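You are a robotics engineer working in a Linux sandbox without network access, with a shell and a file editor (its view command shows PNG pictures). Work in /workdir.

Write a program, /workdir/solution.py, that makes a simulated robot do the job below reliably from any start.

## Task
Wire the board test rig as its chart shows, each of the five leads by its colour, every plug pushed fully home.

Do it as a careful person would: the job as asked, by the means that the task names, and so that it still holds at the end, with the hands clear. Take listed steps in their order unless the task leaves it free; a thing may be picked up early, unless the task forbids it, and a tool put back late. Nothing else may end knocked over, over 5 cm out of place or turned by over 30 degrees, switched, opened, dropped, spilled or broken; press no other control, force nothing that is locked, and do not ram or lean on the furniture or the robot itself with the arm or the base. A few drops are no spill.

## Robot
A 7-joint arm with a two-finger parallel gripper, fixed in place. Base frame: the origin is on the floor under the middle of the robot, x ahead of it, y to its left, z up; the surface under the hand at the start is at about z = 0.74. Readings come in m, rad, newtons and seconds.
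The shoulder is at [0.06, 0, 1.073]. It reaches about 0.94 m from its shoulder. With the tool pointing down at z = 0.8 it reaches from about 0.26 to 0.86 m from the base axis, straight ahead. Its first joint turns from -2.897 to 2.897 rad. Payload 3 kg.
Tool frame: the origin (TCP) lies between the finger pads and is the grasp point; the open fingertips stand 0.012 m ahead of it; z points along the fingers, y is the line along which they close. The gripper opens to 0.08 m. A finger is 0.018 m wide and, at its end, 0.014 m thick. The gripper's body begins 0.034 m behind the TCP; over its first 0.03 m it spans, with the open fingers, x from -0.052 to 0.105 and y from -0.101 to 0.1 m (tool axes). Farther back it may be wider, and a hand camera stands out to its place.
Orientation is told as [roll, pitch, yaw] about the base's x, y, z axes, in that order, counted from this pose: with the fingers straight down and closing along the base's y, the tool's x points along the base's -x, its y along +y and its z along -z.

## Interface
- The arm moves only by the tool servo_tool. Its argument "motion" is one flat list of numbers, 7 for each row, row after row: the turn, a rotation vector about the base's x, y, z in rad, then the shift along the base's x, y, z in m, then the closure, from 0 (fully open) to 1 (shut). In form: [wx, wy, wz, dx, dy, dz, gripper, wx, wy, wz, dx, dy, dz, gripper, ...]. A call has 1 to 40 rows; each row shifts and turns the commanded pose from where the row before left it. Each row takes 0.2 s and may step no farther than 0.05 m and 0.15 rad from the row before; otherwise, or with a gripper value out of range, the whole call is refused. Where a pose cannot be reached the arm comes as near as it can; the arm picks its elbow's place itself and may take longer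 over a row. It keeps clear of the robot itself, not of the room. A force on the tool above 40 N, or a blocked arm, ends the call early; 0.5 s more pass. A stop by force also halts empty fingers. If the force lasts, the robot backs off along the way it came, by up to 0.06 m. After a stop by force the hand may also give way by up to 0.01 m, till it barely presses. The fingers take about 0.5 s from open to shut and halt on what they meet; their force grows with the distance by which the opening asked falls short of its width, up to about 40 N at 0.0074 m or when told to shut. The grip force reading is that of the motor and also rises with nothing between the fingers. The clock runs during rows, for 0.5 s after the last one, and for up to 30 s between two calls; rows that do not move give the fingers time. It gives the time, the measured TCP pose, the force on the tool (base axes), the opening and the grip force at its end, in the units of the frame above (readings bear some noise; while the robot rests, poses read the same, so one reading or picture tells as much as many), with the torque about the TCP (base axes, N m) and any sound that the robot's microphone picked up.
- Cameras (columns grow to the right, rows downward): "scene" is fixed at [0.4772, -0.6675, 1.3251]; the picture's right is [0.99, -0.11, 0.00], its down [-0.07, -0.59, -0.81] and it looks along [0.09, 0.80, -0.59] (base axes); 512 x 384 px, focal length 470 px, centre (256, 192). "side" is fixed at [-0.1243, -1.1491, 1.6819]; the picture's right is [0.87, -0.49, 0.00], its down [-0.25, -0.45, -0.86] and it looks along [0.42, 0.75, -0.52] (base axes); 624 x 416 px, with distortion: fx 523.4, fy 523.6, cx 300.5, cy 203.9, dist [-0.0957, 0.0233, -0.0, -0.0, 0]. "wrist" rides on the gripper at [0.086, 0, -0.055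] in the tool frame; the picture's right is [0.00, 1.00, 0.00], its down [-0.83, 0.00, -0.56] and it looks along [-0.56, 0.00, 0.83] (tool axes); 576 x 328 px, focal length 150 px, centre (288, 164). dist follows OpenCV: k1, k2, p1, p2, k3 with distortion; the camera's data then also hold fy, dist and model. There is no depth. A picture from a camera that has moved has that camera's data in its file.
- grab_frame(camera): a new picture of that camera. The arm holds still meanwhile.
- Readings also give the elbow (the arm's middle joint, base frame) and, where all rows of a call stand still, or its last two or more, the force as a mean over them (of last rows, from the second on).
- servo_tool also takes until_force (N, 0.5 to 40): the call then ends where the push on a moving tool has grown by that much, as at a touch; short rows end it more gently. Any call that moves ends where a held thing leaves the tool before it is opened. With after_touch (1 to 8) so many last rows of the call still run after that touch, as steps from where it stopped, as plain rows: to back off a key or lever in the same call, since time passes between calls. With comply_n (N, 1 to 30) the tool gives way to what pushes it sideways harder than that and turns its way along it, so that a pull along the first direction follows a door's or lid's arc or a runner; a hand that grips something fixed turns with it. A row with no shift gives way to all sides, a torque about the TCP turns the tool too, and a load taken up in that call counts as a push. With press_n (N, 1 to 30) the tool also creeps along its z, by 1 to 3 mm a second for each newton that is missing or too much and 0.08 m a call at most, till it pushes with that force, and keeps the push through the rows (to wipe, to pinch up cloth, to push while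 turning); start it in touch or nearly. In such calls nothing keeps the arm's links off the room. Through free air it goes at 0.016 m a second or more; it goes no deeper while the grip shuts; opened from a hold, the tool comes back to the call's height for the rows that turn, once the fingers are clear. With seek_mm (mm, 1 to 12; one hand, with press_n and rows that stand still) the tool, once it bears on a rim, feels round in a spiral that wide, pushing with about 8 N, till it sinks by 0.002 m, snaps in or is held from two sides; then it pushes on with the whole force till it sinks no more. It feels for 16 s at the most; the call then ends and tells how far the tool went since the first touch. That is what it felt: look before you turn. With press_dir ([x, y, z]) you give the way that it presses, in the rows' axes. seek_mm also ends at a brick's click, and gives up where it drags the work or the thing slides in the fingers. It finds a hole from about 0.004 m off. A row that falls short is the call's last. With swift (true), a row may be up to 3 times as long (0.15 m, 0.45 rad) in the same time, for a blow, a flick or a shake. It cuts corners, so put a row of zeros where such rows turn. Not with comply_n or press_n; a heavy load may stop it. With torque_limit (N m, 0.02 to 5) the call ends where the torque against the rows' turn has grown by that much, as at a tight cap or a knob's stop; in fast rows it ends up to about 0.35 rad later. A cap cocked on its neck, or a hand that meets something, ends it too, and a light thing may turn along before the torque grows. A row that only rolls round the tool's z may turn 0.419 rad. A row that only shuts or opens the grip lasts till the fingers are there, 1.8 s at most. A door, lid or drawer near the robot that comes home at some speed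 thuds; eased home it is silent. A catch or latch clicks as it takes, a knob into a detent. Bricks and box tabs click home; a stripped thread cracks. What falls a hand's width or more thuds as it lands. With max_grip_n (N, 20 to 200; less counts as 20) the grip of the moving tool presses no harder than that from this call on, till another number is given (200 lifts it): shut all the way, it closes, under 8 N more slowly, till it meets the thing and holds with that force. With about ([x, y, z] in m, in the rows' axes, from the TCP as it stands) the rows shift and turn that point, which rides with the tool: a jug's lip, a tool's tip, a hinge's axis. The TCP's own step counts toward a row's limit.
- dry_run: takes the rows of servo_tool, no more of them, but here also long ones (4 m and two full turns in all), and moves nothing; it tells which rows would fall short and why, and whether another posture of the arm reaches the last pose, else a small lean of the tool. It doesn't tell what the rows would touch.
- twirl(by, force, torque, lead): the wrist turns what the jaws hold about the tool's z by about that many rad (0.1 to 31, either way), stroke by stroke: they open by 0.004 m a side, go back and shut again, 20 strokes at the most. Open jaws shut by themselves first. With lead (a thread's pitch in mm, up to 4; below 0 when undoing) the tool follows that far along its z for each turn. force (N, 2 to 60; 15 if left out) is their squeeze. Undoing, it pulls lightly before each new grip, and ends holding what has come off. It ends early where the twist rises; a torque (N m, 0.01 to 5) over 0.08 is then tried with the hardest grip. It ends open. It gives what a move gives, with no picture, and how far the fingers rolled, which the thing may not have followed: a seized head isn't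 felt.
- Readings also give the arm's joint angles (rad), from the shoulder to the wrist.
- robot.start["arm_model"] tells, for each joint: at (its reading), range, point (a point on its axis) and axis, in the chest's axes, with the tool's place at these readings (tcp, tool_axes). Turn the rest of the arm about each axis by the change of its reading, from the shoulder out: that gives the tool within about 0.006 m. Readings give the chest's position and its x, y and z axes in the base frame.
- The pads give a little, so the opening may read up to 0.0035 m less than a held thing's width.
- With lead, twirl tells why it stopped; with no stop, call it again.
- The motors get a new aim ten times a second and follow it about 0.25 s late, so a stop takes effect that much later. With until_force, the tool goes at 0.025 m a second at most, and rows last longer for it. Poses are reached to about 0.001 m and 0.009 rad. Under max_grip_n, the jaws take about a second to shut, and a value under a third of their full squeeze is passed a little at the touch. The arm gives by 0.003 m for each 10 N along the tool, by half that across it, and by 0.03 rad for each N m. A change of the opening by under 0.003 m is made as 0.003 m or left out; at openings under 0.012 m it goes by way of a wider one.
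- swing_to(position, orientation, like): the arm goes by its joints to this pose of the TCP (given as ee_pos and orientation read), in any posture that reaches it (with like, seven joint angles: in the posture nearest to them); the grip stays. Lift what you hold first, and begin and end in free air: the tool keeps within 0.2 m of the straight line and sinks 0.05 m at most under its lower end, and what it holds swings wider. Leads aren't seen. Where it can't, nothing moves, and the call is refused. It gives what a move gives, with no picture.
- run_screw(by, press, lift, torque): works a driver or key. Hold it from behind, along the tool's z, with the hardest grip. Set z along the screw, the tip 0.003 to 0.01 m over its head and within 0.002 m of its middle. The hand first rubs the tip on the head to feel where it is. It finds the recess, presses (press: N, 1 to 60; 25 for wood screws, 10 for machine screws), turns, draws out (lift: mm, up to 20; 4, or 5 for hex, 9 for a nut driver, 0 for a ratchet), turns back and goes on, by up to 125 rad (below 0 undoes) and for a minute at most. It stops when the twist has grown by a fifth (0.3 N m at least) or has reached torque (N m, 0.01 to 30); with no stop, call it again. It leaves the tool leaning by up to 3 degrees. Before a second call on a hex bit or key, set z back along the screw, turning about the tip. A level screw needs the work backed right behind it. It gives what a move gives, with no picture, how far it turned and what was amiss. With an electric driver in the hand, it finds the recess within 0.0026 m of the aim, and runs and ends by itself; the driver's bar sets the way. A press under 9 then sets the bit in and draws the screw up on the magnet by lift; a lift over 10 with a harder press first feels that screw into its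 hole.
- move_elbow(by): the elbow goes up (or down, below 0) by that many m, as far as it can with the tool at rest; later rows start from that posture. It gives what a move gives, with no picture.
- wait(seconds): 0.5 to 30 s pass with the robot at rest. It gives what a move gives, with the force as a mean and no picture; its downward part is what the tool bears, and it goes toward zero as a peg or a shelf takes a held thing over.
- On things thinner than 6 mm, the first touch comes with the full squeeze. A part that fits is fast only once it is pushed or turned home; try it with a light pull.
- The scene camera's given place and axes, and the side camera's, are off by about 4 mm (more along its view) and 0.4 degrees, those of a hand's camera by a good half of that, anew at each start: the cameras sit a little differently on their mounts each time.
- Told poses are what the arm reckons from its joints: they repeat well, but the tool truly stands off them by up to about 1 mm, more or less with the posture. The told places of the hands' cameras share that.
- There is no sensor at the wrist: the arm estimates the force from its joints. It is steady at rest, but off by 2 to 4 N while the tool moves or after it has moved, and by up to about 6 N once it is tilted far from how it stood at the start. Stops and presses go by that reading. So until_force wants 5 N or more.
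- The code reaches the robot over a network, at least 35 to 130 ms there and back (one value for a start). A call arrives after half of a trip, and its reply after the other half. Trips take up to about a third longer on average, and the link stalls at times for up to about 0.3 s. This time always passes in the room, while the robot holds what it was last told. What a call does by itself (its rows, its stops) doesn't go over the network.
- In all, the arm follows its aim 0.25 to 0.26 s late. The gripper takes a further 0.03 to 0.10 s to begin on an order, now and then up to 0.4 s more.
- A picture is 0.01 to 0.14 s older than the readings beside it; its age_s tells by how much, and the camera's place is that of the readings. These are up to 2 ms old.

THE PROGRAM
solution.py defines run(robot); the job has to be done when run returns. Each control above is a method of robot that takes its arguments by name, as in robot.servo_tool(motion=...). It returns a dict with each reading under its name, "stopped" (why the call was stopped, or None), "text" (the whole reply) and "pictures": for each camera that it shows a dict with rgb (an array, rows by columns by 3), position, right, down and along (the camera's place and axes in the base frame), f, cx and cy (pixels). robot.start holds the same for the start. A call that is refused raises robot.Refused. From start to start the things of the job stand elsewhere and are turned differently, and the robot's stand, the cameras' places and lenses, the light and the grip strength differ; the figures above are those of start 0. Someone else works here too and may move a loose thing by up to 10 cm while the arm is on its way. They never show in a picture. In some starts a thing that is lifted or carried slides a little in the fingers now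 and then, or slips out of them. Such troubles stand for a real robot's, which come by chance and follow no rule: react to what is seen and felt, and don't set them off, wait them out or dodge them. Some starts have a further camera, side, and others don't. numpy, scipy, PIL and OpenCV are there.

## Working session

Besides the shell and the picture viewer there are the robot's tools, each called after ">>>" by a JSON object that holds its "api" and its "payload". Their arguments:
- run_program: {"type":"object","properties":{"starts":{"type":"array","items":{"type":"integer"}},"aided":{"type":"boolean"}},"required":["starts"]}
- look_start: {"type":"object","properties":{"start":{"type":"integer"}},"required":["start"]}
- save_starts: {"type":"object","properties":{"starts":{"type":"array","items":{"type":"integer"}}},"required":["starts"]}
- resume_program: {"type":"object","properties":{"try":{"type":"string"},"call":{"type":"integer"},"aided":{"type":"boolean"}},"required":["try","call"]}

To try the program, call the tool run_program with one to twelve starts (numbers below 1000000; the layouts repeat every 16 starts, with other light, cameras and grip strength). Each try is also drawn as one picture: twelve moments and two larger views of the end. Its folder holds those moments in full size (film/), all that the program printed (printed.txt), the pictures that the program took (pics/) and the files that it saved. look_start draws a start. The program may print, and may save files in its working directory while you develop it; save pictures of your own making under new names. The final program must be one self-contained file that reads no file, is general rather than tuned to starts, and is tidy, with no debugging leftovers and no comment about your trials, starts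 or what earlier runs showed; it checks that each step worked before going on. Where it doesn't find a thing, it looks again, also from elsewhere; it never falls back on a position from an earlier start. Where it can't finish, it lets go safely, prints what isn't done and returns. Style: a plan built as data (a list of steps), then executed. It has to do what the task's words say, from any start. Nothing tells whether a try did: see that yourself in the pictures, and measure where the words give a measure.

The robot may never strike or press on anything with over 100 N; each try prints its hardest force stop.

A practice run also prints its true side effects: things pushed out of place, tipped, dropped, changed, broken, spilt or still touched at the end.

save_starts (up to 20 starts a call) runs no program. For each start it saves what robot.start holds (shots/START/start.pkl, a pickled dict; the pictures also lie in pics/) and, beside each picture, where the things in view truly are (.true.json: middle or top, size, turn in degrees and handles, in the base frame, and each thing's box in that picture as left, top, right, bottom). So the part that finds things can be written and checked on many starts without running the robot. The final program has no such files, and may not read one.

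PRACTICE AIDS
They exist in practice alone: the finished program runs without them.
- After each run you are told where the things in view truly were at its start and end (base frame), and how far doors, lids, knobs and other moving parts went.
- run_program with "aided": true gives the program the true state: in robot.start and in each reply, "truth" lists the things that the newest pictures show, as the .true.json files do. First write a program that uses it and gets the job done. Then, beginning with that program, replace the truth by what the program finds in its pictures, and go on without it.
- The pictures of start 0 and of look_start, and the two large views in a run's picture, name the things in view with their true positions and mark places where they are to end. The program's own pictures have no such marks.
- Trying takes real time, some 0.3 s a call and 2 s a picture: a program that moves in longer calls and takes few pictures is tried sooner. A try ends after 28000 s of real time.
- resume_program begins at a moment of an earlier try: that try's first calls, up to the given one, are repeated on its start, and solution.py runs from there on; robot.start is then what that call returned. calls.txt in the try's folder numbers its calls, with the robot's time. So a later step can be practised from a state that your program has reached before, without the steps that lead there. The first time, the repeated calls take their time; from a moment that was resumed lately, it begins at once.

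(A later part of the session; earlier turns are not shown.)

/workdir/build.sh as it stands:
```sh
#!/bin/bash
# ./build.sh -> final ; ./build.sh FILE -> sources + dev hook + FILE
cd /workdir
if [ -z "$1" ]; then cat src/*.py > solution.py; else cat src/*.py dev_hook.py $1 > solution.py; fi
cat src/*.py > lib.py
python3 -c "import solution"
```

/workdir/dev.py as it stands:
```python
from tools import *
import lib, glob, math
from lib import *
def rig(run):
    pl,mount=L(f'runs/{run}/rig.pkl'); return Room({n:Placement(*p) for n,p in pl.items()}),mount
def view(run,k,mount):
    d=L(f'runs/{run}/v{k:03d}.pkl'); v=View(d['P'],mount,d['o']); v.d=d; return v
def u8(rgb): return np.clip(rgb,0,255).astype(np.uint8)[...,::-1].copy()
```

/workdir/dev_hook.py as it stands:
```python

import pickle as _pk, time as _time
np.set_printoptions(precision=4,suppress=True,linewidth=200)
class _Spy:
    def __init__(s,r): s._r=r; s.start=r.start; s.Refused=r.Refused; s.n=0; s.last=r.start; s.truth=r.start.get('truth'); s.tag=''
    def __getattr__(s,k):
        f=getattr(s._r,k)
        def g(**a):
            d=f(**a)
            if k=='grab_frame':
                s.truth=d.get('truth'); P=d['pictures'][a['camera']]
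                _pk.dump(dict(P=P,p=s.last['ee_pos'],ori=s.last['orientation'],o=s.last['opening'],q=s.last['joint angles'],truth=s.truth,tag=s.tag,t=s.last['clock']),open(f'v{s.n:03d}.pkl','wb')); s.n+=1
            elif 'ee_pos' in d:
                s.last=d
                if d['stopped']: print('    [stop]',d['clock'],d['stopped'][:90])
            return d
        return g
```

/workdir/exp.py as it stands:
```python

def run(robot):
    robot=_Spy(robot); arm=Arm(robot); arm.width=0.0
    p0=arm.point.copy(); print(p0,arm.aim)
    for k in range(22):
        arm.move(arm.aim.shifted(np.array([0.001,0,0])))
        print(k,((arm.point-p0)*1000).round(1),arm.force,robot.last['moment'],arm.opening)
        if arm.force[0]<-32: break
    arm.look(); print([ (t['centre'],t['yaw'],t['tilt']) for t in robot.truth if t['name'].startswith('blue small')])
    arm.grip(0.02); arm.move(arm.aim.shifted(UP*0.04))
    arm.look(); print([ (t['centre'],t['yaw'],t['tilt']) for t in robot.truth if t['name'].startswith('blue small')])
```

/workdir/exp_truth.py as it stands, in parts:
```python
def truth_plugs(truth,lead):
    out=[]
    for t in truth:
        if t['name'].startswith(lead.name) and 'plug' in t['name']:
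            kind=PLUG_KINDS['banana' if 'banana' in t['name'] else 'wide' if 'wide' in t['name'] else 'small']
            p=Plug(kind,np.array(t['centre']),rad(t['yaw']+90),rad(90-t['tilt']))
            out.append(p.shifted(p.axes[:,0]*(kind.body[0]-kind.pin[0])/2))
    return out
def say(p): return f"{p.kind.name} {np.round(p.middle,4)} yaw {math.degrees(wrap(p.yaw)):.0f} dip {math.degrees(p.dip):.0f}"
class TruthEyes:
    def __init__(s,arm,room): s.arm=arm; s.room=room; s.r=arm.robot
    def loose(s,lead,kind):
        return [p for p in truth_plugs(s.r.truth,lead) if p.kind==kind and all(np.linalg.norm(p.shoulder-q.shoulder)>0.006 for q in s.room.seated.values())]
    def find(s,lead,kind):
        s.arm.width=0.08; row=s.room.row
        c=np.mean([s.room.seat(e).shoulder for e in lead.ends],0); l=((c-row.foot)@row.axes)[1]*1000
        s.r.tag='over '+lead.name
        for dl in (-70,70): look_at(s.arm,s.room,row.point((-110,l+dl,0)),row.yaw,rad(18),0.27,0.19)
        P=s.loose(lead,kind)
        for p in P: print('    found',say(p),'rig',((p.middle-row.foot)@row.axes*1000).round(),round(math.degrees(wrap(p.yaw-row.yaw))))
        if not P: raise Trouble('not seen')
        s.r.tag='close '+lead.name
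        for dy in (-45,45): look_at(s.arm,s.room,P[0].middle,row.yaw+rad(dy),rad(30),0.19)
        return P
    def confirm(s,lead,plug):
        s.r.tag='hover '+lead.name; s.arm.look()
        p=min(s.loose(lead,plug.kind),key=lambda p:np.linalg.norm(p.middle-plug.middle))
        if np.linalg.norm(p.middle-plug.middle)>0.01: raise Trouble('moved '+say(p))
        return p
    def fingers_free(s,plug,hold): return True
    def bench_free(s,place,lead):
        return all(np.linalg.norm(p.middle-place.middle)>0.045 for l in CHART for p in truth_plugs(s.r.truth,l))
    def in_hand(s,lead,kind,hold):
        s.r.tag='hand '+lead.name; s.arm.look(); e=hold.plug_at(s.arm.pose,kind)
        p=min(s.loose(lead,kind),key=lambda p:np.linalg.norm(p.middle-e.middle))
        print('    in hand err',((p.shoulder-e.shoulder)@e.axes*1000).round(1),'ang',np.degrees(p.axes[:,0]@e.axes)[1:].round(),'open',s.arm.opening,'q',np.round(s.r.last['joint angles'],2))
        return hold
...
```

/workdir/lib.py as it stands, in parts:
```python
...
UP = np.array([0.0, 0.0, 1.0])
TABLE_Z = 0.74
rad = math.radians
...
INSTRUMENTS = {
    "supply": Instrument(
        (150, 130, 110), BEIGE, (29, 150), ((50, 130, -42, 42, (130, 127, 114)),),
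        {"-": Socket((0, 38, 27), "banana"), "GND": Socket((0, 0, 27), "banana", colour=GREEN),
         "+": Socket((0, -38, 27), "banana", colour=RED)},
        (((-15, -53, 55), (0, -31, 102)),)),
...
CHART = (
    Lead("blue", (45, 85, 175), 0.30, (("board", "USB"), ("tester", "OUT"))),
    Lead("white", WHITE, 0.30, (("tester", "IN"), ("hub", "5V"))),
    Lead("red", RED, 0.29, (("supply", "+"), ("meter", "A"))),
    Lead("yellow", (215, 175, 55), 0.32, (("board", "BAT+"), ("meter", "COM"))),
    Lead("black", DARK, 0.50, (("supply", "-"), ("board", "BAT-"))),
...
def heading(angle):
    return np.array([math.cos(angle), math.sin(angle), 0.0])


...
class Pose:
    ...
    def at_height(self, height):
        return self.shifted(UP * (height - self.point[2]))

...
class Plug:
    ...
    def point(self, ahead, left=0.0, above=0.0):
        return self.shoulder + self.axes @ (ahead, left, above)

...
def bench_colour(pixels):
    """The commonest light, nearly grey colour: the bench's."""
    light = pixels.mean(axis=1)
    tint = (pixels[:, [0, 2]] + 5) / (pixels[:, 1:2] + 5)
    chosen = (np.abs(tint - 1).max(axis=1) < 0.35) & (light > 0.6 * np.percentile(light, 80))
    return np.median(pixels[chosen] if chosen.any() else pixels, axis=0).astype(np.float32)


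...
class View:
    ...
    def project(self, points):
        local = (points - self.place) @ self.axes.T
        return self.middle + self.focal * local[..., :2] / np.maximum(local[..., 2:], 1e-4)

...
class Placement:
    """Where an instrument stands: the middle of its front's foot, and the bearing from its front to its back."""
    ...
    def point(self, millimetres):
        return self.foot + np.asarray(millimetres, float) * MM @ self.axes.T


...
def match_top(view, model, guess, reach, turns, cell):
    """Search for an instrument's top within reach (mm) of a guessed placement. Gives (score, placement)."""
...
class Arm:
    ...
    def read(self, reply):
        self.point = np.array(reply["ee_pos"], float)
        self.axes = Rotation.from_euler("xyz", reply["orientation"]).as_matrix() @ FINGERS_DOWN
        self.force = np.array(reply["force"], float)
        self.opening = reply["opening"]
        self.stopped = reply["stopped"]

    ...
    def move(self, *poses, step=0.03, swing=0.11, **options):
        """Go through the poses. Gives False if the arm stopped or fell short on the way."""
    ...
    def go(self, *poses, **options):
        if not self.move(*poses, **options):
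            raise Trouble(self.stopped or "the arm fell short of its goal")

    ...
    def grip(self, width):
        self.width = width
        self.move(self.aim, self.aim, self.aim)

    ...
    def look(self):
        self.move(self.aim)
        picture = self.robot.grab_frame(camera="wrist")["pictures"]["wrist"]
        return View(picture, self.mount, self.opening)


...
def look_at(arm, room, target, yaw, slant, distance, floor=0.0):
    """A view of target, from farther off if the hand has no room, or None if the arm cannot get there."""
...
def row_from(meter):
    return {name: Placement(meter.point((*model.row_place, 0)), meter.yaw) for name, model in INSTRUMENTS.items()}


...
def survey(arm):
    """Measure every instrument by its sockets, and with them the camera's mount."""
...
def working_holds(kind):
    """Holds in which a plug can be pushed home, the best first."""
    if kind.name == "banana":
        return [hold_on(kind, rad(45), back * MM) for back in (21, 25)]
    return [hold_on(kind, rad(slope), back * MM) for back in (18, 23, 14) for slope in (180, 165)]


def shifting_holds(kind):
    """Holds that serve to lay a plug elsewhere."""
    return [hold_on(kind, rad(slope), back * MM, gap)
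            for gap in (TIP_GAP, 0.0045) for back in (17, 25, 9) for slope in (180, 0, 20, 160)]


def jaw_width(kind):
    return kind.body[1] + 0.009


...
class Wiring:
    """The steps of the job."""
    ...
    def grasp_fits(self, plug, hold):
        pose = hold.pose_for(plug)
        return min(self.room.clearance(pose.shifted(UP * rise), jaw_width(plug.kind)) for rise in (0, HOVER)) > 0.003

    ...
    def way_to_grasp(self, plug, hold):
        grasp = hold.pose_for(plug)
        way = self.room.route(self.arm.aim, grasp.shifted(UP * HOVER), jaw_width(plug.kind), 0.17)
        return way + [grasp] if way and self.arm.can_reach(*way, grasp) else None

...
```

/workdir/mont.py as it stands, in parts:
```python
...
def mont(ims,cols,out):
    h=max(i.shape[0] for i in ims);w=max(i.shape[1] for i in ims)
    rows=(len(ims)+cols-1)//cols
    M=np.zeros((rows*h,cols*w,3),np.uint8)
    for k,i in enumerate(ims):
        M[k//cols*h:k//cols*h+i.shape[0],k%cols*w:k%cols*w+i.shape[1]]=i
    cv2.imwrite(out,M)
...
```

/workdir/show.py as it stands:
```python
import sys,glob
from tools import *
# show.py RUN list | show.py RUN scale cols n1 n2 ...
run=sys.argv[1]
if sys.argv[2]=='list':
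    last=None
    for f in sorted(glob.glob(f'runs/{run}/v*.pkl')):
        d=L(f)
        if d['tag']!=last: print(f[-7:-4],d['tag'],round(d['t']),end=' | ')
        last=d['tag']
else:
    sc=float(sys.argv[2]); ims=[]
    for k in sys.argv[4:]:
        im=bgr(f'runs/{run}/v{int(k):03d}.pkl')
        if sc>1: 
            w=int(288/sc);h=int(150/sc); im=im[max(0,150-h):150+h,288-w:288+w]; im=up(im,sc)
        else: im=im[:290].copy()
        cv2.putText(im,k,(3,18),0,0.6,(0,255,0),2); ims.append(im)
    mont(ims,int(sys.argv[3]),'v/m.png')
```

>>> {"api": "resume_program", "payload": {"try": "009_start0", "call": 97, "aided": true}}

```text
start 0: the program ran to its end; ended at 120 s after 28 calls; force stops 0; side effects: none; picture: runs/010_start0/film.png
truly, at the start (base frame, m): red test lead middle [0.512, 0.359, 0.743]; red banana plug middle [0.489, 0.262, 0.746], turned 179.0 degrees; red banana plug middle [0.531, 0.261, 0.746], turned 179.0 degrees; yellow test lead middle [0.467, 0.023, 0.743]; yellow banana plug middle [0.458, 0.128, 0.746], turned -7.0 degrees; yellow banana plug middle [0.5, 0.123, 0.746], turned -7.0 degrees; black test lead middle [0.59, 0.277, 0.742]; black banana plug middle [0.601, 0.125, 0.746], turned -168.0 degrees; black banana plug middle [0.642, 0.134, 0.746], turned -168.0 degrees; white usb lead middle [0.462, -0.226, 0.742]; white wide usb plug middle [0.474, -0.129, 0.744], turned -20.0 degrees; white small usb plug middle [0.514, -0.144, 0.744], turned -20.0 degrees; blue usb lead middle [0.569, -0.185, 0.742]; blue wide usb plug middle [0.583, -0.085, 0.744], turned -20.0 degrees; blue small usb plug middle [0.622, -0.099, 0.744], turned -20.0 degrees
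truly, at the end (base frame, m): red test lead middle [0.512, 0.359, 0.743]; red banana plug middle [0.489, 0.262, 0.746], turned 179.0 degrees; red banana plug middle [0.531, 0.261, 0.746], turned 179.0 degrees; yellow test lead middle [0.467, 0.024, 0.743]; yellow banana plug middle [0.458, 0.128, 0.746], turned -7.0 degrees; yellow banana plug middle [0.5, 0.123, 0.746], turned -7.0 degrees; black test lead middle [0.59, 0.277, 0.742]; black banana plug middle [0.601, 0.125, 0.746], turned -168.0 degrees; black banana plug middle [0.642, 0.134, 0.746], turned -168.0 degrees; white usb lead middle [0.462, -0.226, 0.742]; white wide usb plug middle [0.474, -0.129, 0.744], turned -20.0 degrees; white small usb plug middle [0.514, -0.144, 0.744], turned -20.0 degrees; blue usb lead middle [0.554, -0.025, 0.744]; blue wide usb plug middle [0.626, 0.033, 0.744], turned -71.0 degrees; blue small usb plug middle [0.662, -0.012, 0.753], turned -90.0 degrees
[ 0.6458 -0.011   0.7625] Pose(point=array([ 0.6458, -0.011 ,  0.7625]), yaw=-0.019000000000000128, tilt=-5.07371262360742e-19)
0 [ 0.9 -0.1  0. ] [-0.2 -1.6 -1.7] [0.01, -0.05, 0.02] 0.0122
1 [ 1.6 -0.2 -0.1] [-0.6 -1.8 -0.6] [0.06, -0.06, 0.09] 0.0122
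2 [ 2.  -0.3 -0.2] [-1.3 -1.3 -2.1] [-0.02, 0.09, 0.1] 0.0122
3 [ 3.6  0.3 -0.1] [-3.3 -1.6 -2.6] [-0.08, -0.01, 0.09] 0.0122
4 [ 3.7  0.3 -0.1] [-3.6 -1.1 -2.6] [-0.07, -0.01, 0.1] 0.0122
5 [ 4.3  0.4 -0.3] [-7.2  1.1 -1.7] [-0.25, -0.11, 0.07] 0.0122
6 [ 4.8  0.3 -0.3] [-10.4  -0.5  -0.4] [-0.09, -0.16, 0.07] 0.0122
7 [ 4.9  0.2 -0.1] [-11.5  -0.2  -0.4] [-0.09, -0.14, 0.07] 0.0122
8 [ 5.7 -0.3 -0.1] [-12.5  -0.2  -0.4] [-0.09, -0.17, 0.05] 0.0122
9 [ 6.  -0.3 -0.1] [-15.1  -1.8   1.2] [-0.07, -0.2, 0.03] 0.012
10 [ 6.8 -0.2 -0.1] [-15.8  -0.3   0.6] [-0.19, -0.12, 0.03] 0.012
11 [ 9.5 -0.1 -0.2] [-9.4 -0.2 -1.6] [-0.33, -0.14, 0.0] 0.012
12 [ 9.9 -0.1 -0.2] [-12.   -0.6  -1. ] [-0.24, -0.21, 0.05] 0.012
13 [ 9.9 -0.1 -0.2] [-15.4  -0.5   0.5] [-0.24, -0.23, 0.08] 0.012
14 [10.  -0.2 -0.2] [-18.7  -0.4   1.4] [-0.24, -0.22, 0.09] 0.012
15 [10.  -0.2  0. ] [-21.   -0.9   2.4] [-0.17, -0.18, 0.12] 0.012
16 [10.1 -0.3  0.1] [-24.6  -0.8   3.7] [-0.17, -0.16, 0.13] 0.012
17 [10.1 -0.3  0.1] [-27.7  -0.4   4.6] [-0.17, -0.16, 0.13] 0.012
18 [10.4 -0.3 -0.2] [-29.9   0.    4.3] [-0.19, -0.1, 0.11] 0.0122
19 [10.6 -0.2 -0.5] [-30.3   0.3   4.5] [-0.2, -0.1, 0.12] 0.012
20 [11.2 -0.2 -1. ] [-31.   -2.2   4.7] [-0.09, 0.02, 0.07] 0.012
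21 [12.  -0.2 -1.4] [-35.1  -1.9   5.2] [-0.11, -0.07, 0.08] 0.0122
[([0.663, -0.011, 0.753], -91.0, 91)]
[([0.662, -0.012, 0.753], -90.0, 91)]
```

```bash
cd /workdir
cat > t.py <<'E'
from dev import *
from collections import defaultdict
for s in range(1,7):
    run=f'007_start{s}'; _,mount=L(f'runs/{run}/rig.pkl'); C=defaultdict(list); raw=[]
    for k in range(16,21):
        v=view(run,k,mount); rgb=v.d['P']['rgb']; raw.append(bench_colour(rgb[v.room>0].astype(np.float32)))
        bg=cv2.medianBlur(np.clip(v.rgb.mean(2),0,255).astype(np.uint8),31)
        for t in v.d['truth']:
            if 'plug' in t['name']:
                a=rad(t['yaw']+90); c=np.array(t['centre'])-heading(a)*0.006; p=v.project(c).round().astype(int)
                if 30<p[0]<546 and 10<p[1]<250 and v.room[p[1],p[0]] and np.linalg.norm(v.place-c)<0.33: C[t['name'].split()[0]].append([*v.rgb[p[1],p[0]],bg[p[1],p[0]]])
    print(s,np.mean(raw,0).round(),{n:np.median(c,0).round().astype(int).tolist() for n,c in C.items()})
    r=np.array(C['white']); print('   white ratio',np.sort(r[:,:3].mean(1)/r[:,3]).round(2)); r=np.array(C['black']); print('   black ratio',np.sort(r[:,:3].mean(1)/r[:,3]).round(2))
E
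python3 t.py
```

```text
1 [148. 149. 146.] {'black': [46, 45, 44, 44]}Traceback (most recent call last):
  File "/workdir/t.py", line 13, in <module>
    r=np.array(C['white']); print('   white ratio',np.sort(r[:,:3].mean(1)/r[:,3]).round(2)); r=np.array(C['black']); print('   black ratio',np.sort(r[:,:3].mean(1)/r[:,3]).round(2))
                                                           ~^^^^^^
IndexError: too many indices for array: array is 1-dimensional, but 2 were indexed
```

```bash
cd /workdir && python3 - <<'E'
from dev import *
for k in range(14,22):
    d=L(f'runs/007_start1/v{k:03d}.pkl'); print(k,d['p'],d['P']['position'],len(d['truth'] or []))
E
python3 show.py 007_start4 1 2 16 17 18 19
```

```text
14 [0.6049, 0.6165, 0.8378] [0.5816 0.5317 0.8885] 15
15 [0.5981, 0.6215, 0.8423] [0.5587 0.5419 0.8921] 15
16 [0.5886, 0.6162, 0.8462] [0.5517 0.5383 0.9004] 15
17 [0.6916, 0.5114, 0.8434] [0.6553 0.4332 0.8978] 15
18 [0.7039, 0.4964, 0.8432] [0.6679 0.4186 0.8976] 15
19 [0.7142, 0.483, 0.8436] [0.6778 0.4052 0.8983] 15
20 [0.7247, 0.4705, 0.8437] [0.6886 0.3922 0.8976] 15
21 [0.7142, 0.5044, 0.8561] [0.6757 0.424  0.9054] 15
```

View /workdir/v/m.png

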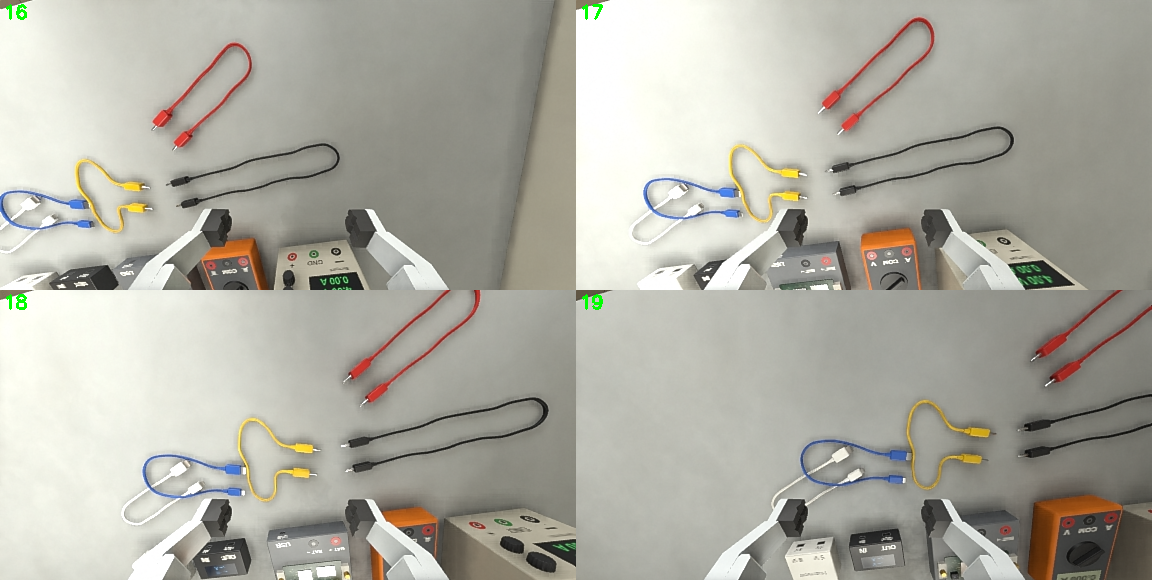

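```bash
cd /workdir && df -h . | tail -1 && python3 - <<'E'
s=open('exp_truth.py').read()
s=s[:s.index('class TruthEyes')]
open('dev_truth.py','w').write(s)
s+='''
def run(robot):
    robot=_Spy(robot); w=Wiring(robot); arm=w.arm; t0=_time.time()
    room=w.room=survey(w.arm); m=row=w.room.row
    _pk.dump(({n:(p.foot,p.yaw) for n,p in w.room.placements.items()},w.arm.mount),open('rig.pkl','wb'))
    print('RIG',m.foot,round(math.degrees(m.yaw),1),[(n,np.round((p.foot-m.foot)@m.axes*1000,1).tolist(),round(math.degrees(p.yaw-m.yaw),1)) for n,p in w.room.placements.items() if n!='meter'],robot.n,robot.last['clock'])
    robot.tag='over'
    for l in (-390,-230,-70,90): print('over',look_at(arm,room,row.point((-110,l,0)),row.yaw,rad(22),0.28,0.19) is not None)
    T=robot.truth
    for lead in CHART:
        P=truth_plugs(T,lead)
        if not P: continue
        c=np.mean([p.middle for p in P],0); robot.tag='close '+lead.name; arm.width=0.08
        for dy in (-45,45): print('close',look_at(arm,room,c,row.yaw+rad(dy),rad(30),0.2,0.12) is not None)
        for p in P[:1] if lead.name!='white' else P:
            robot.tag='hover '+lead.name
            for h in working_holds(p.kind)[:2]+shifting_holds(p.kind)[:2]:
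                way=w.grasp_fits(p,h) and w.way_to_grasp(p,h)
                if way: arm.width=jaw_width(p.kind); arm.go(*way[:-1]); arm.look(); print('hover',lead.name,round(math.degrees(h.slope))); break
    arm.move(arm.aim.at_height(1.0)); arm.grip(0.0); print('grip',robot.last['grip_force'])
    print('.'+' '*1500+'.')
'''
open('exp.py','w').write(s)
E
./build.sh exp.py
```

```text
/dev/vda        252G  1.8G   80G   3% /
```

>>> {"api": "run_program", "payload": {"starts": [18,4,25,26,21,30], "aided": true}}

```text
start 18: the program ran to its end; ended at 181 s after 141 calls; force stops 0; side effects: none; picture: runs/011_start18/film.png
truly, at the start (base frame, m): red test lead middle [0.308, 0.487, 0.743]; red banana plug middle [0.339, 0.392, 0.746], turned -150.0 degrees; red banana plug middle [0.375, 0.413, 0.746], turned -150.0 degrees; yellow test lead middle [0.505, 0.451, 0.743]; yellow banana plug middle [0.428, 0.523, 0.746], turned 35.0 degrees; yellow banana plug middle [0.463, 0.548, 0.746], turned 35.0 degrees; black test lead middle [0.453, 0.531, 0.744]; black banana plug middle [0.509, 0.387, 0.746], turned -136.0 degrees; black banana plug middle [0.54, 0.416, 0.746], turned -137.0 degrees; white usb lead middle [0.737, 0.201, 0.742]; white wide usb plug middle [0.64, 0.207, 0.744], turned 74.0 degrees; white small usb plug middle [0.652, 0.248, 0.744], turned 74.0 degrees; blue usb lead middle [0.713, 0.344, 0.742]; blue wide usb plug middle [0.617, 0.357, 0.744], turned 80.0 degrees; blue small usb plug middle [0.624, 0.398, 0.744], turned 80.0 degrees
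truly, at the end (base frame, m): red test lead middle [0.308, 0.487, 0.743]; red banana plug middle [0.339, 0.392, 0.746], turned -150.0 degrees; red banana plug middle [0.375, 0.413, 0.746], turned -150.0 degrees; yellow test lead middle [0.505, 0.451, 0.743]; yellow banana plug middle [0.428, 0.523, 0.746], turned 35.0 degrees; yellow banana plug middle [0.463, 0.548, 0.746], turned 35.0 degrees; black test lead middle [0.453, 0.531, 0.744]; black banana plug middle [0.509, 0.387, 0.746], turned -136.0 degrees; black banana plug middle [0.54, 0.416, 0.746], turned -137.0 degrees; white usb lead middle [0.737, 0.201, 0.742]; white wide usb plug middle [0.64, 0.207, 0.744], turned 74.0 degrees; white small usb plug middle [0.652, 0.248, 0.744], turned 74.0 degrees; blue usb lead middle [0.713, 0.344, 0.742]; blue wide usb plug middle [0.617, 0.357, 0.744], turned 80.0 degrees; blue small usb plug middle [0.624, 0.398, 0.744], turned 80.0 degrees
RIG [0.514  0.57   0.7396] 44.9 [('supply', [29.0, 150.1, 0.0], -0.3), ('board', [9.2, -160.0, 0.3], -1.0), ('tester', [18.6, -325.2, 0.2], -0.0), ('hub', [19.0, -445.3, 0.1], 0.1)] 15 64.6
over True
over True
over True
over True
close True
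close True
hover blue 180
close True
close True
hover white 180
hover white 180
close True
close True
hover red 45
close True
close True
hover yellow 180
close True
close True
hover black 45
grip 21.7
.                                                                                                                                                                                                                                                                                                                                                                                                                                                                                                                                                                                                                                                                                                                                                                                                                                                                                                                                                                                                                                                                                                                                                                                                                                                                                                                                                                                                                                                                                                                                                            .

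start 4: the program crashed; ended at 21 s after 13 calls; force stops 1, the hardest at 42 N; side effects: none; picture: runs/011_start4/film.png
truly, at the start (base frame, m): red test lead middle [0.222, 0.414, 0.743]; red banana plug middle [0.311, 0.369, 0.746], turned -104.0 degrees; red banana plug middle [0.322, 0.41, 0.746], turned -104.0 degrees; yellow test lead middle [0.504, 0.329, 0.743]; yellow banana plug middle [0.442, 0.376, 0.746], turned 29.0 degrees; yellow banana plug middle [0.479, 0.397, 0.746], turned 29.0 degrees; black test lead middle [0.289, 0.549, 0.742]; black banana plug middle [0.39, 0.435, 0.746], turned -130.0 degrees; black banana plug middle [0.417, 0.467, 0.746], turned -130.0 degrees; white usb lead middle [0.691, 0.204, 0.742]; white wide usb plug middle [0.596, 0.221, 0.744], turned 67.0 degrees; white small usb plug middle [0.612, 0.26, 0.744], turned 67.0 degrees; blue usb lead middle [0.611, 0.227, 0.744]; blue wide usb plug middle [0.542, 0.299, 0.744], turned 31.0 degrees; blue small usb plug middle [0.579, 0.32, 0.744], turned 31.0 degrees
truly, at the end (base frame, m): red test lead middle [0.222, 0.414, 0.743]; red banana plug middle [0.311, 0.369, 0.746], turned -104.0 degrees; red banana plug middle [0.322, 0.41, 0.746], turned -104.0 degrees; yellow test lead middle [0.504, 0.329, 0.743]; yellow banana plug middle [0.442, 0.376, 0.746], turned 29.0 degrees; yellow banana plug middle [0.479, 0.397, 0.746], turned 29.0 degrees; black test lead middle [0.289, 0.549, 0.742]; black banana plug middle [0.39, 0.435, 0.746], turned -130.0 degrees; black banana plug middle [0.417, 0.467, 0.746], turned -130.0 degrees; white usb lead middle [0.691, 0.204, 0.742]; white wide usb plug middle [0.596, 0.221, 0.744], turned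 67.0 degrees; white small usb plug middle [0.612, 0.26, 0.744], turned 67.0 degrees; blue usb lead middle [0.611, 0.227, 0.744]; blue wide usb plug middle [0.542, 0.299, 0.744], turned 31.0 degrees; blue small usb plug middle [0.579, 0.32, 0.744], turned 31.0 degrees
    [stop] 20.5 stopped in row 25: the force on the tool passed its limit at 42 N (the readings are from a
Traceback (most recent call last):
  File "solution.py", line 971, in run
    room=w.room=survey(w.arm); m=row=w.room.row
                ~~~~~~^^^^^^^
  File "solution.py", line 727, in survey
    views.append(look_at(arm, room, placement.point(middle), placement.yaw + rad(side), slant, 0.135))
                 ~~~~~~~^^^^^^^^^^^^^^^^^^^^^^^^^^^^^^^^^^^^^^^^^^^^^^^^^^^^^^^^^^^^^^^^^^^^^^^^^^^^^
  File "solution.py", line 674, in look_at
    arm.go(*way)
    ~~~~~~^^^^^^
  File "solution.py", line 629, in go
    raise Trouble(self.stopped or "the arm fell short of its goal")
<run_path>.Trouble: stopped in row 25: the force on the tool passed its limit at 42 N (the readings are from after the stop); the commanded pose is now the measured one

start 25: the program crashed; ended at 59 s after 45 calls; force stops 1, the hardest at 40 N; side effects: none; picture: runs/011_start25/film.png
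truly, at the start (base frame, m): red test lead middle [0.56, 0.336, 0.744]; red banana plug middle [0.523, 0.244, 0.746], turned 162.0 degrees; red banana plug middle [0.491, 0.281, 0.746], turned 117.0 degrees; yellow test lead middle [0.482, -0.093, 0.743]; yellow banana plug middle [0.482, 0.012, 0.746], turned -11.0 degrees; yellow banana plug middle [0.523, 0.003, 0.746], turned -11.0 degrees; black test lead middle [0.605, 0.244, 0.743]; black banana plug middle [0.581, 0.096, 0.746], turned 174.0 degrees; black banana plug middle [0.623, 0.092, 0.746], turned 179.0 degrees; white usb lead middle [0.51, -0.247, 0.742]; white wide usb plug middle [0.509, -0.15, 0.744], turned -12.0 degrees; white small usb plug middle [0.55, -0.159, 0.744], turned -12.0 degrees; blue usb lead middle [0.655, -0.328, 0.742]; blue wide usb plug middle [0.608, -0.239, 0.744], turned 19.0 degrees; blue small usb plug middle [0.648, -0.226, 0.744], turned 19.0 degrees
truly, at the end (base frame, m): red test lead middle [0.56, 0.336, 0.744]; red banana plug middle [0.523, 0.244, 0.746], turned 162.0 degrees; red banana plug middle [0.491, 0.281, 0.746], turned 117.0 degrees; yellow test lead middle [0.482, -0.093, 0.743]; yellow banana plug middle [0.482, 0.012, 0.746], turned -11.0 degrees; yellow banana plug middle [0.523, 0.003, 0.746], turned -11.0 degrees; black test lead middle [0.605, 0.244, 0.743]; black banana plug middle [0.581, 0.096, 0.746], turned 174.0 degrees; black banana plug middle [0.623, 0.092, 0.746], turned 179.0 degrees; white usb lead middle [0.51, -0.247, 0.742]; white wide usb plug middle [0.509, -0.15, 0.744], turned -12.0 degrees; white small usb plug middle [0.55, -0.159, 0.744], turned -12.0 degrees; blue usb lead middle [0.655, -0.328, 0.742]; blue wide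 usb plug middle [0.608, -0.239, 0.744], turned 19.0 degrees; blue small usb plug middle [0.648, -0.226, 0.744], turned 19.0 degrees
    [stop] 59.0 stopped in row 31: the force on the tool passed its limit at 40 N (the readings are from a
Traceback (most recent call last):
  File "solution.py", line 971, in run
    room=w.room=survey(w.arm); m=row=w.room.row
                ~~~~~~^^^^^^^
  File "solution.py", line 721, in survey
    room, views = Room(find_row(arm)), []
                       ~~~~~~~~^^^^^
  File "solution.py", line 695, in find_row
    arm.go(Pose(heading(azimuth) * 0.6 + UP * 1.08, azimuth, rad(-15)))
    ~~~~~~^^^^^^^^^^^^^^^^^^^^^^^^^^^^^^^^^^^^^^^^^^^^^^^^^^^^^^^^^^^^^
  File "solution.py", line 629, in go
    raise Trouble(self.stopped or "the arm fell short of its goal")
<run_path>.Trouble: stopped in row 31: the force on the tool passed its limit at 40 N (the readings are from after the stop); the commanded pose is now the measured one

start 26: the program crashed; ended at 55 s after 39 calls; force stops 0; side effects: none; picture: runs/011_start26/film.png
truly, at the start (base frame, m): red test lead middle [0.248, 0.453, 0.743]; red banana plug middle [0.317, 0.38, 0.746], turned -125.0 degrees; red banana plug middle [0.341, 0.415, 0.746], turned -125.0 degrees; yellow test lead middle [0.469, 0.328, 0.744]; yellow banana plug middle [0.412, 0.418, 0.746], turned 5.0 degrees; yellow banana plug middle [0.454, 0.422, 0.746], turned 5.0 degrees; black test lead middle [0.278, 0.632, 0.742]; black banana plug middle [0.386, 0.525, 0.746], turned -127.0 degrees; black banana plug middle [0.411, 0.558, 0.746], turned -127.0 degrees; white usb lead middle [0.568, 0.225, 0.742]; white wide usb plug middle [0.478, 0.262, 0.744], turned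 55.0 degrees; white small usb plug middle [0.503, 0.296, 0.744], turned 55.0 degrees; blue usb lead middle [0.622, 0.324, 0.742]; blue wide usb plug middle [0.525, 0.355, 0.744], turned 61.0 degrees; blue small usb plug middle [0.546, 0.391, 0.744], turned 61.0 degrees
truly, at the end (base frame, m): red test lead middle [0.248, 0.453, 0.743]; red banana plug middle [0.317, 0.38, 0.746], turned -125.0 degrees; red banana plug middle [0.341, 0.415, 0.746], turned -125.0 degrees; yellow test lead middle [0.469, 0.328, 0.744]; yellow banana plug middle [0.412, 0.418, 0.746], turned 5.0 degrees; yellow banana plug middle [0.454, 0.422, 0.746], turned 5.0 degrees; black test lead middle [0.278, 0.632, 0.742]; black banana plug middle [0.386, 0.525, 0.746], turned -127.0 degrees; black banana plug middle [0.411, 0.558, 0.746], turned -127.0 degrees; white usb lead middle [0.568, 0.225, 0.742]; white wide usb plug middle [0.478, 0.262, 0.744], turned 55.0 degrees; white small usb plug middle [0.503, 0.296, 0.744], turned 55.0 degrees; blue usb lead middle [0.622, 0.324, 0.742]; blue wide usb plug middle [0.525, 0.355, 0.744], turned 61.0 degrees; blue small usb plug middle [0.546, 0.391, 0.744], turned 61.0 degrees
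Traceback (most recent call last):
  File "solution.py", line 971, in run
    room=w.room=survey(w.arm); m=row=w.room.row
                ~~~~~~^^^^^^^
  File "solution.py", line 721, in survey
    room, views = Room(find_row(arm)), []
                       ~~~~~~~~^^^^^
  File "solution.py", line 707, in find_row
    raise Trouble("the rig was not found")
<run_path>.Trouble: the rig was not found

start 21: the program crashed; ended at 55 s after 39 calls; force stops 0; side effects: none; picture: runs/011_start21/film.png
truly, at the start (base frame, m): red test lead middle [0.297, 0.467, 0.743]; red banana plug middle [0.347, 0.381, 0.746], turned -138.0 degrees; red banana plug middle [0.378, 0.409, 0.746], turned -138.0 degrees; yellow test lead middle [0.479, 0.269, 0.743]; yellow banana plug middle [0.387, 0.32, 0.746], turned 50.0 degrees; yellow banana plug middle [0.414, 0.352, 0.746], turned 50.0 degrees; black test lead middle [0.358, 0.536, 0.742]; black banana plug middle [0.497, 0.475, 0.746], turned -106.0 degrees; black banana plug middle [0.509, 0.516, 0.746], turned -106.0 degrees; white usb lead middle [0.67, 0.134, 0.742]; white wide usb plug middle [0.604, 0.205, 0.744], turned 30.0 degrees; white small usb plug middle [0.64, 0.226, 0.744], turned 30.0 degrees; blue usb lead middle [0.649, 0.374, 0.742]; blue wide usb plug middle [0.565, 0.431, 0.744], turned 44.0 degrees; blue small usb plug middle [0.596, 0.46, 0.744], turned 44.0 degrees
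truly, at the end (base frame, m): red test lead middle [0.297, 0.467, 0.743]; red banana plug middle [0.347, 0.381, 0.746], turned -138.0 degrees; red banana plug middle [0.378, 0.409, 0.746], turned -138.0 degrees; yellow test lead middle [0.479, 0.269, 0.743]; yellow banana plug middle [0.387, 0.32, 0.746], turned 50.0 degrees; yellow banana plug middle [0.414, 0.352, 0.746], turned 50.0 degrees; black test lead middle [0.358, 0.536, 0.742]; black banana plug middle [0.497, 0.475, 0.746], turned -106.0 degrees; black banana plug middle [0.509, 0.516, 0.746], turned -106.0 degrees; white usb lead middle [0.67, 0.134, 0.742]; white wide usb plug middle [0.604, 0.205, 0.744], turned 30.0 degrees; white small usb plug middle [0.64, 0.226, 0.744], turned 30.0 degrees; blue usb lead middle [0.649, 0.374, 0.742]; blue wide usb plug middle [0.565, 0.431, 0.744], turned 44.0 degrees; blue small usb plug middle [0.596, 0.46, 0.744], turned 44.0 degrees
Traceback (most recent call last):
  File "solution.py", line 971, in run
    room=w.room=survey(w.arm); m=row=w.room.row
                ~~~~~~^^^^^^^
  File "solution.py", line 721, in survey
    room, views = Room(find_row(arm)), []
                       ~~~~~~~~^^^^^
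  File "solution.py", line 707, in find_row
    raise Trouble("the rig was not found")
<run_path>.Trouble: the rig was not found

start 30: the program crashed; ended at 53 s after 39 calls; force stops 0; side effects: none; picture: runs/011_start30/film.png
truly, at the start (base frame, m): red test lead middle [0.239, 0.538, 0.743]; red banana plug middle [0.321, 0.481, 0.746], turned -112.0 degrees; red banana plug middle [0.337, 0.52, 0.746], turned -112.0 degrees; yellow test lead middle [0.499, 0.29, 0.743]; yellow banana plug middle [0.395, 0.279, 0.746], turned 85.0 degrees; yellow banana plug middle [0.399, 0.32, 0.746], turned 85.0 degrees; black test lead middle [0.382, 0.531, 0.742]; black banana plug middle [0.491, 0.422, 0.746], turned -110.0 degrees; black banana plug middle [0.506, 0.462, 0.746], turned -110.0 degrees; white usb lead middle [0.643, 0.198, 0.742]; white wide usb plug middle [0.548, 0.216, 0.744], turned 68.0 degrees; white small usb plug middle [0.559, 0.239, 0.744], turned 78.0 degrees; blue usb lead middle [0.732, 0.232, 0.742]; blue wide usb plug middle [0.651, 0.293, 0.744], turned 41.0 degrees; blue small usb plug middle [0.683, 0.321, 0.744], turned 41.0 degrees
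truly, at the end (base frame, m): red test lead middle [0.239, 0.538, 0.743]; red banana plug middle [0.321, 0.481, 0.746], turned -112.0 degrees; red banana plug middle [0.337, 0.52, 0.746], turned -112.0 degrees; yellow test lead middle [0.499, 0.29, 0.743]; yellow banana plug middle [0.395, 0.279, 0.746], turned 85.0 degrees; yellow banana plug middle [0.399, 0.32, 0.746], turned 85.0 degrees; black test lead middle [0.382, 0.531, 0.742]; black banana plug middle [0.491, 0.422, 0.746], turned -110.0 degrees; black banana plug middle [0.506, 0.462, 0.746], turned -110.0 degrees; white usb lead middle [0.643, 0.198, 0.742]; white wide usb plug middle [0.548, 0.216, 0.744], turned 68.0 degrees; white small usb plug middle [0.559, 0.239, 0.744], turned 78.0 degrees; blue usb lead middle [0.732, 0.232, 0.742]; blue wide usb plug middle [0.651, 0.293, 0.744], turned 41.0 degrees; blue small usb plug middle [0.683, 0.321, 0.744], turned 41.0 degrees
Traceback (most recent call last):
  File "solution.py", line 971, in run
    room=w.room=survey(w.arm); m=row=w.room.row
                ~~~~~~^^^^^^^
  File "solution.py", line 721, in survey
    room, views = Room(find_row(arm)), []
                       ~~~~~~~~^^^^^
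  File "solution.py", line 707, in find_row
    raise Trouble("the rig was not found")
<run_path>.Trouble: the rig was not found
```

```bash
cd /workdir && cat > t.py <<'E'
from dev import *
ims=[]
for s in (4,25,26,21,30):
    run=f'011_start{s}'; z=np.zeros(6)
    v=view(run,0,z); az=0.35
    sc,m=match_top(v, INSTRUMENTS["meter"], Placement(heading(az) * 0.65 + UP * TABLE_Z, az), 500, np.radians(np.arange(-70, 71, 5)), 3.0)
    print(s,'over',round(sc,2),m.foot,round(math.degrees(m.yaw)))
    v=view(run,1,z); sc,m=match_top(v, INSTRUMENTS['meter'], m, 60, np.radians(np.arange(-10, 11)), 1.5); print('   meter',round(sc,2),m.foot,round(math.degrees(m.yaw)))
    a=u8(v.rgb); cv2.circle(a,tuple(v.project(m.foot).astype(int)),4,(0,255,0),-1)
    v=view(run,2,z); sc,t=match_top(v, INSTRUMENTS['tester'], row_from(m)['tester'], 60, np.radians(np.arange(-10, 11)), 1.5); print('   tester',round(sc,2),t.foot,round(math.degrees(t.yaw)),np.linalg.norm(t.foot-m.foot))
    b=u8(v.rgb); cv2.circle(b,tuple(v.project(t.foot).astype(int)),4,(0,255,0),-1)
    ims+=[a[40:280,130:450],b[40:280,130:450]]
mont(ims,4,'v/m.png')
E
python3 t.py; tail -3 runs/011_start4/calls.txt
```

```text
4 over 0.58 [0.4468 0.5682 0.74  ] 45
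   meter 0.65 [0.4424 0.5707 0.74  ] 44
   tester 0.47 [0.6557 0.3193 0.74  ] 48 0.3296657433102932
25 over 0.61 [0.6629 0.1389 0.74  ] 0
   meter 0.69 [0.6643 0.139  0.74  ] 0
   tester 0.4 [ 0.6376 -0.1575  0.74  ] -4 0.2976885687354263
26 over 0.61 [0.4088 0.6015 0.74  ] 45
   meter 0.71 [0.4072 0.6034 0.74  ] 45
   tester 0.43 [0.6606 0.3475 0.74  ] 53 0.36016196034761855
21 over 0.59 [0.4751 0.6045 0.74  ] 45
   meter 0.68 [0.4737 0.6039 0.74  ] 45
   tester 0.39 [0.6861 0.3532 0.74  ] 47 0.3285694789776308
30 over 0.62 [0.445  0.5706 0.74  ] 45
   meter 0.7 [0.4428 0.5717 0.74  ] 45
   tester 0.37 [0.6534 0.3216 0.74  ] 45 0.326930133798415
11 14.3 s grab_frame
12 14.6 s dry_run
13 20.5 s servo_tool
```

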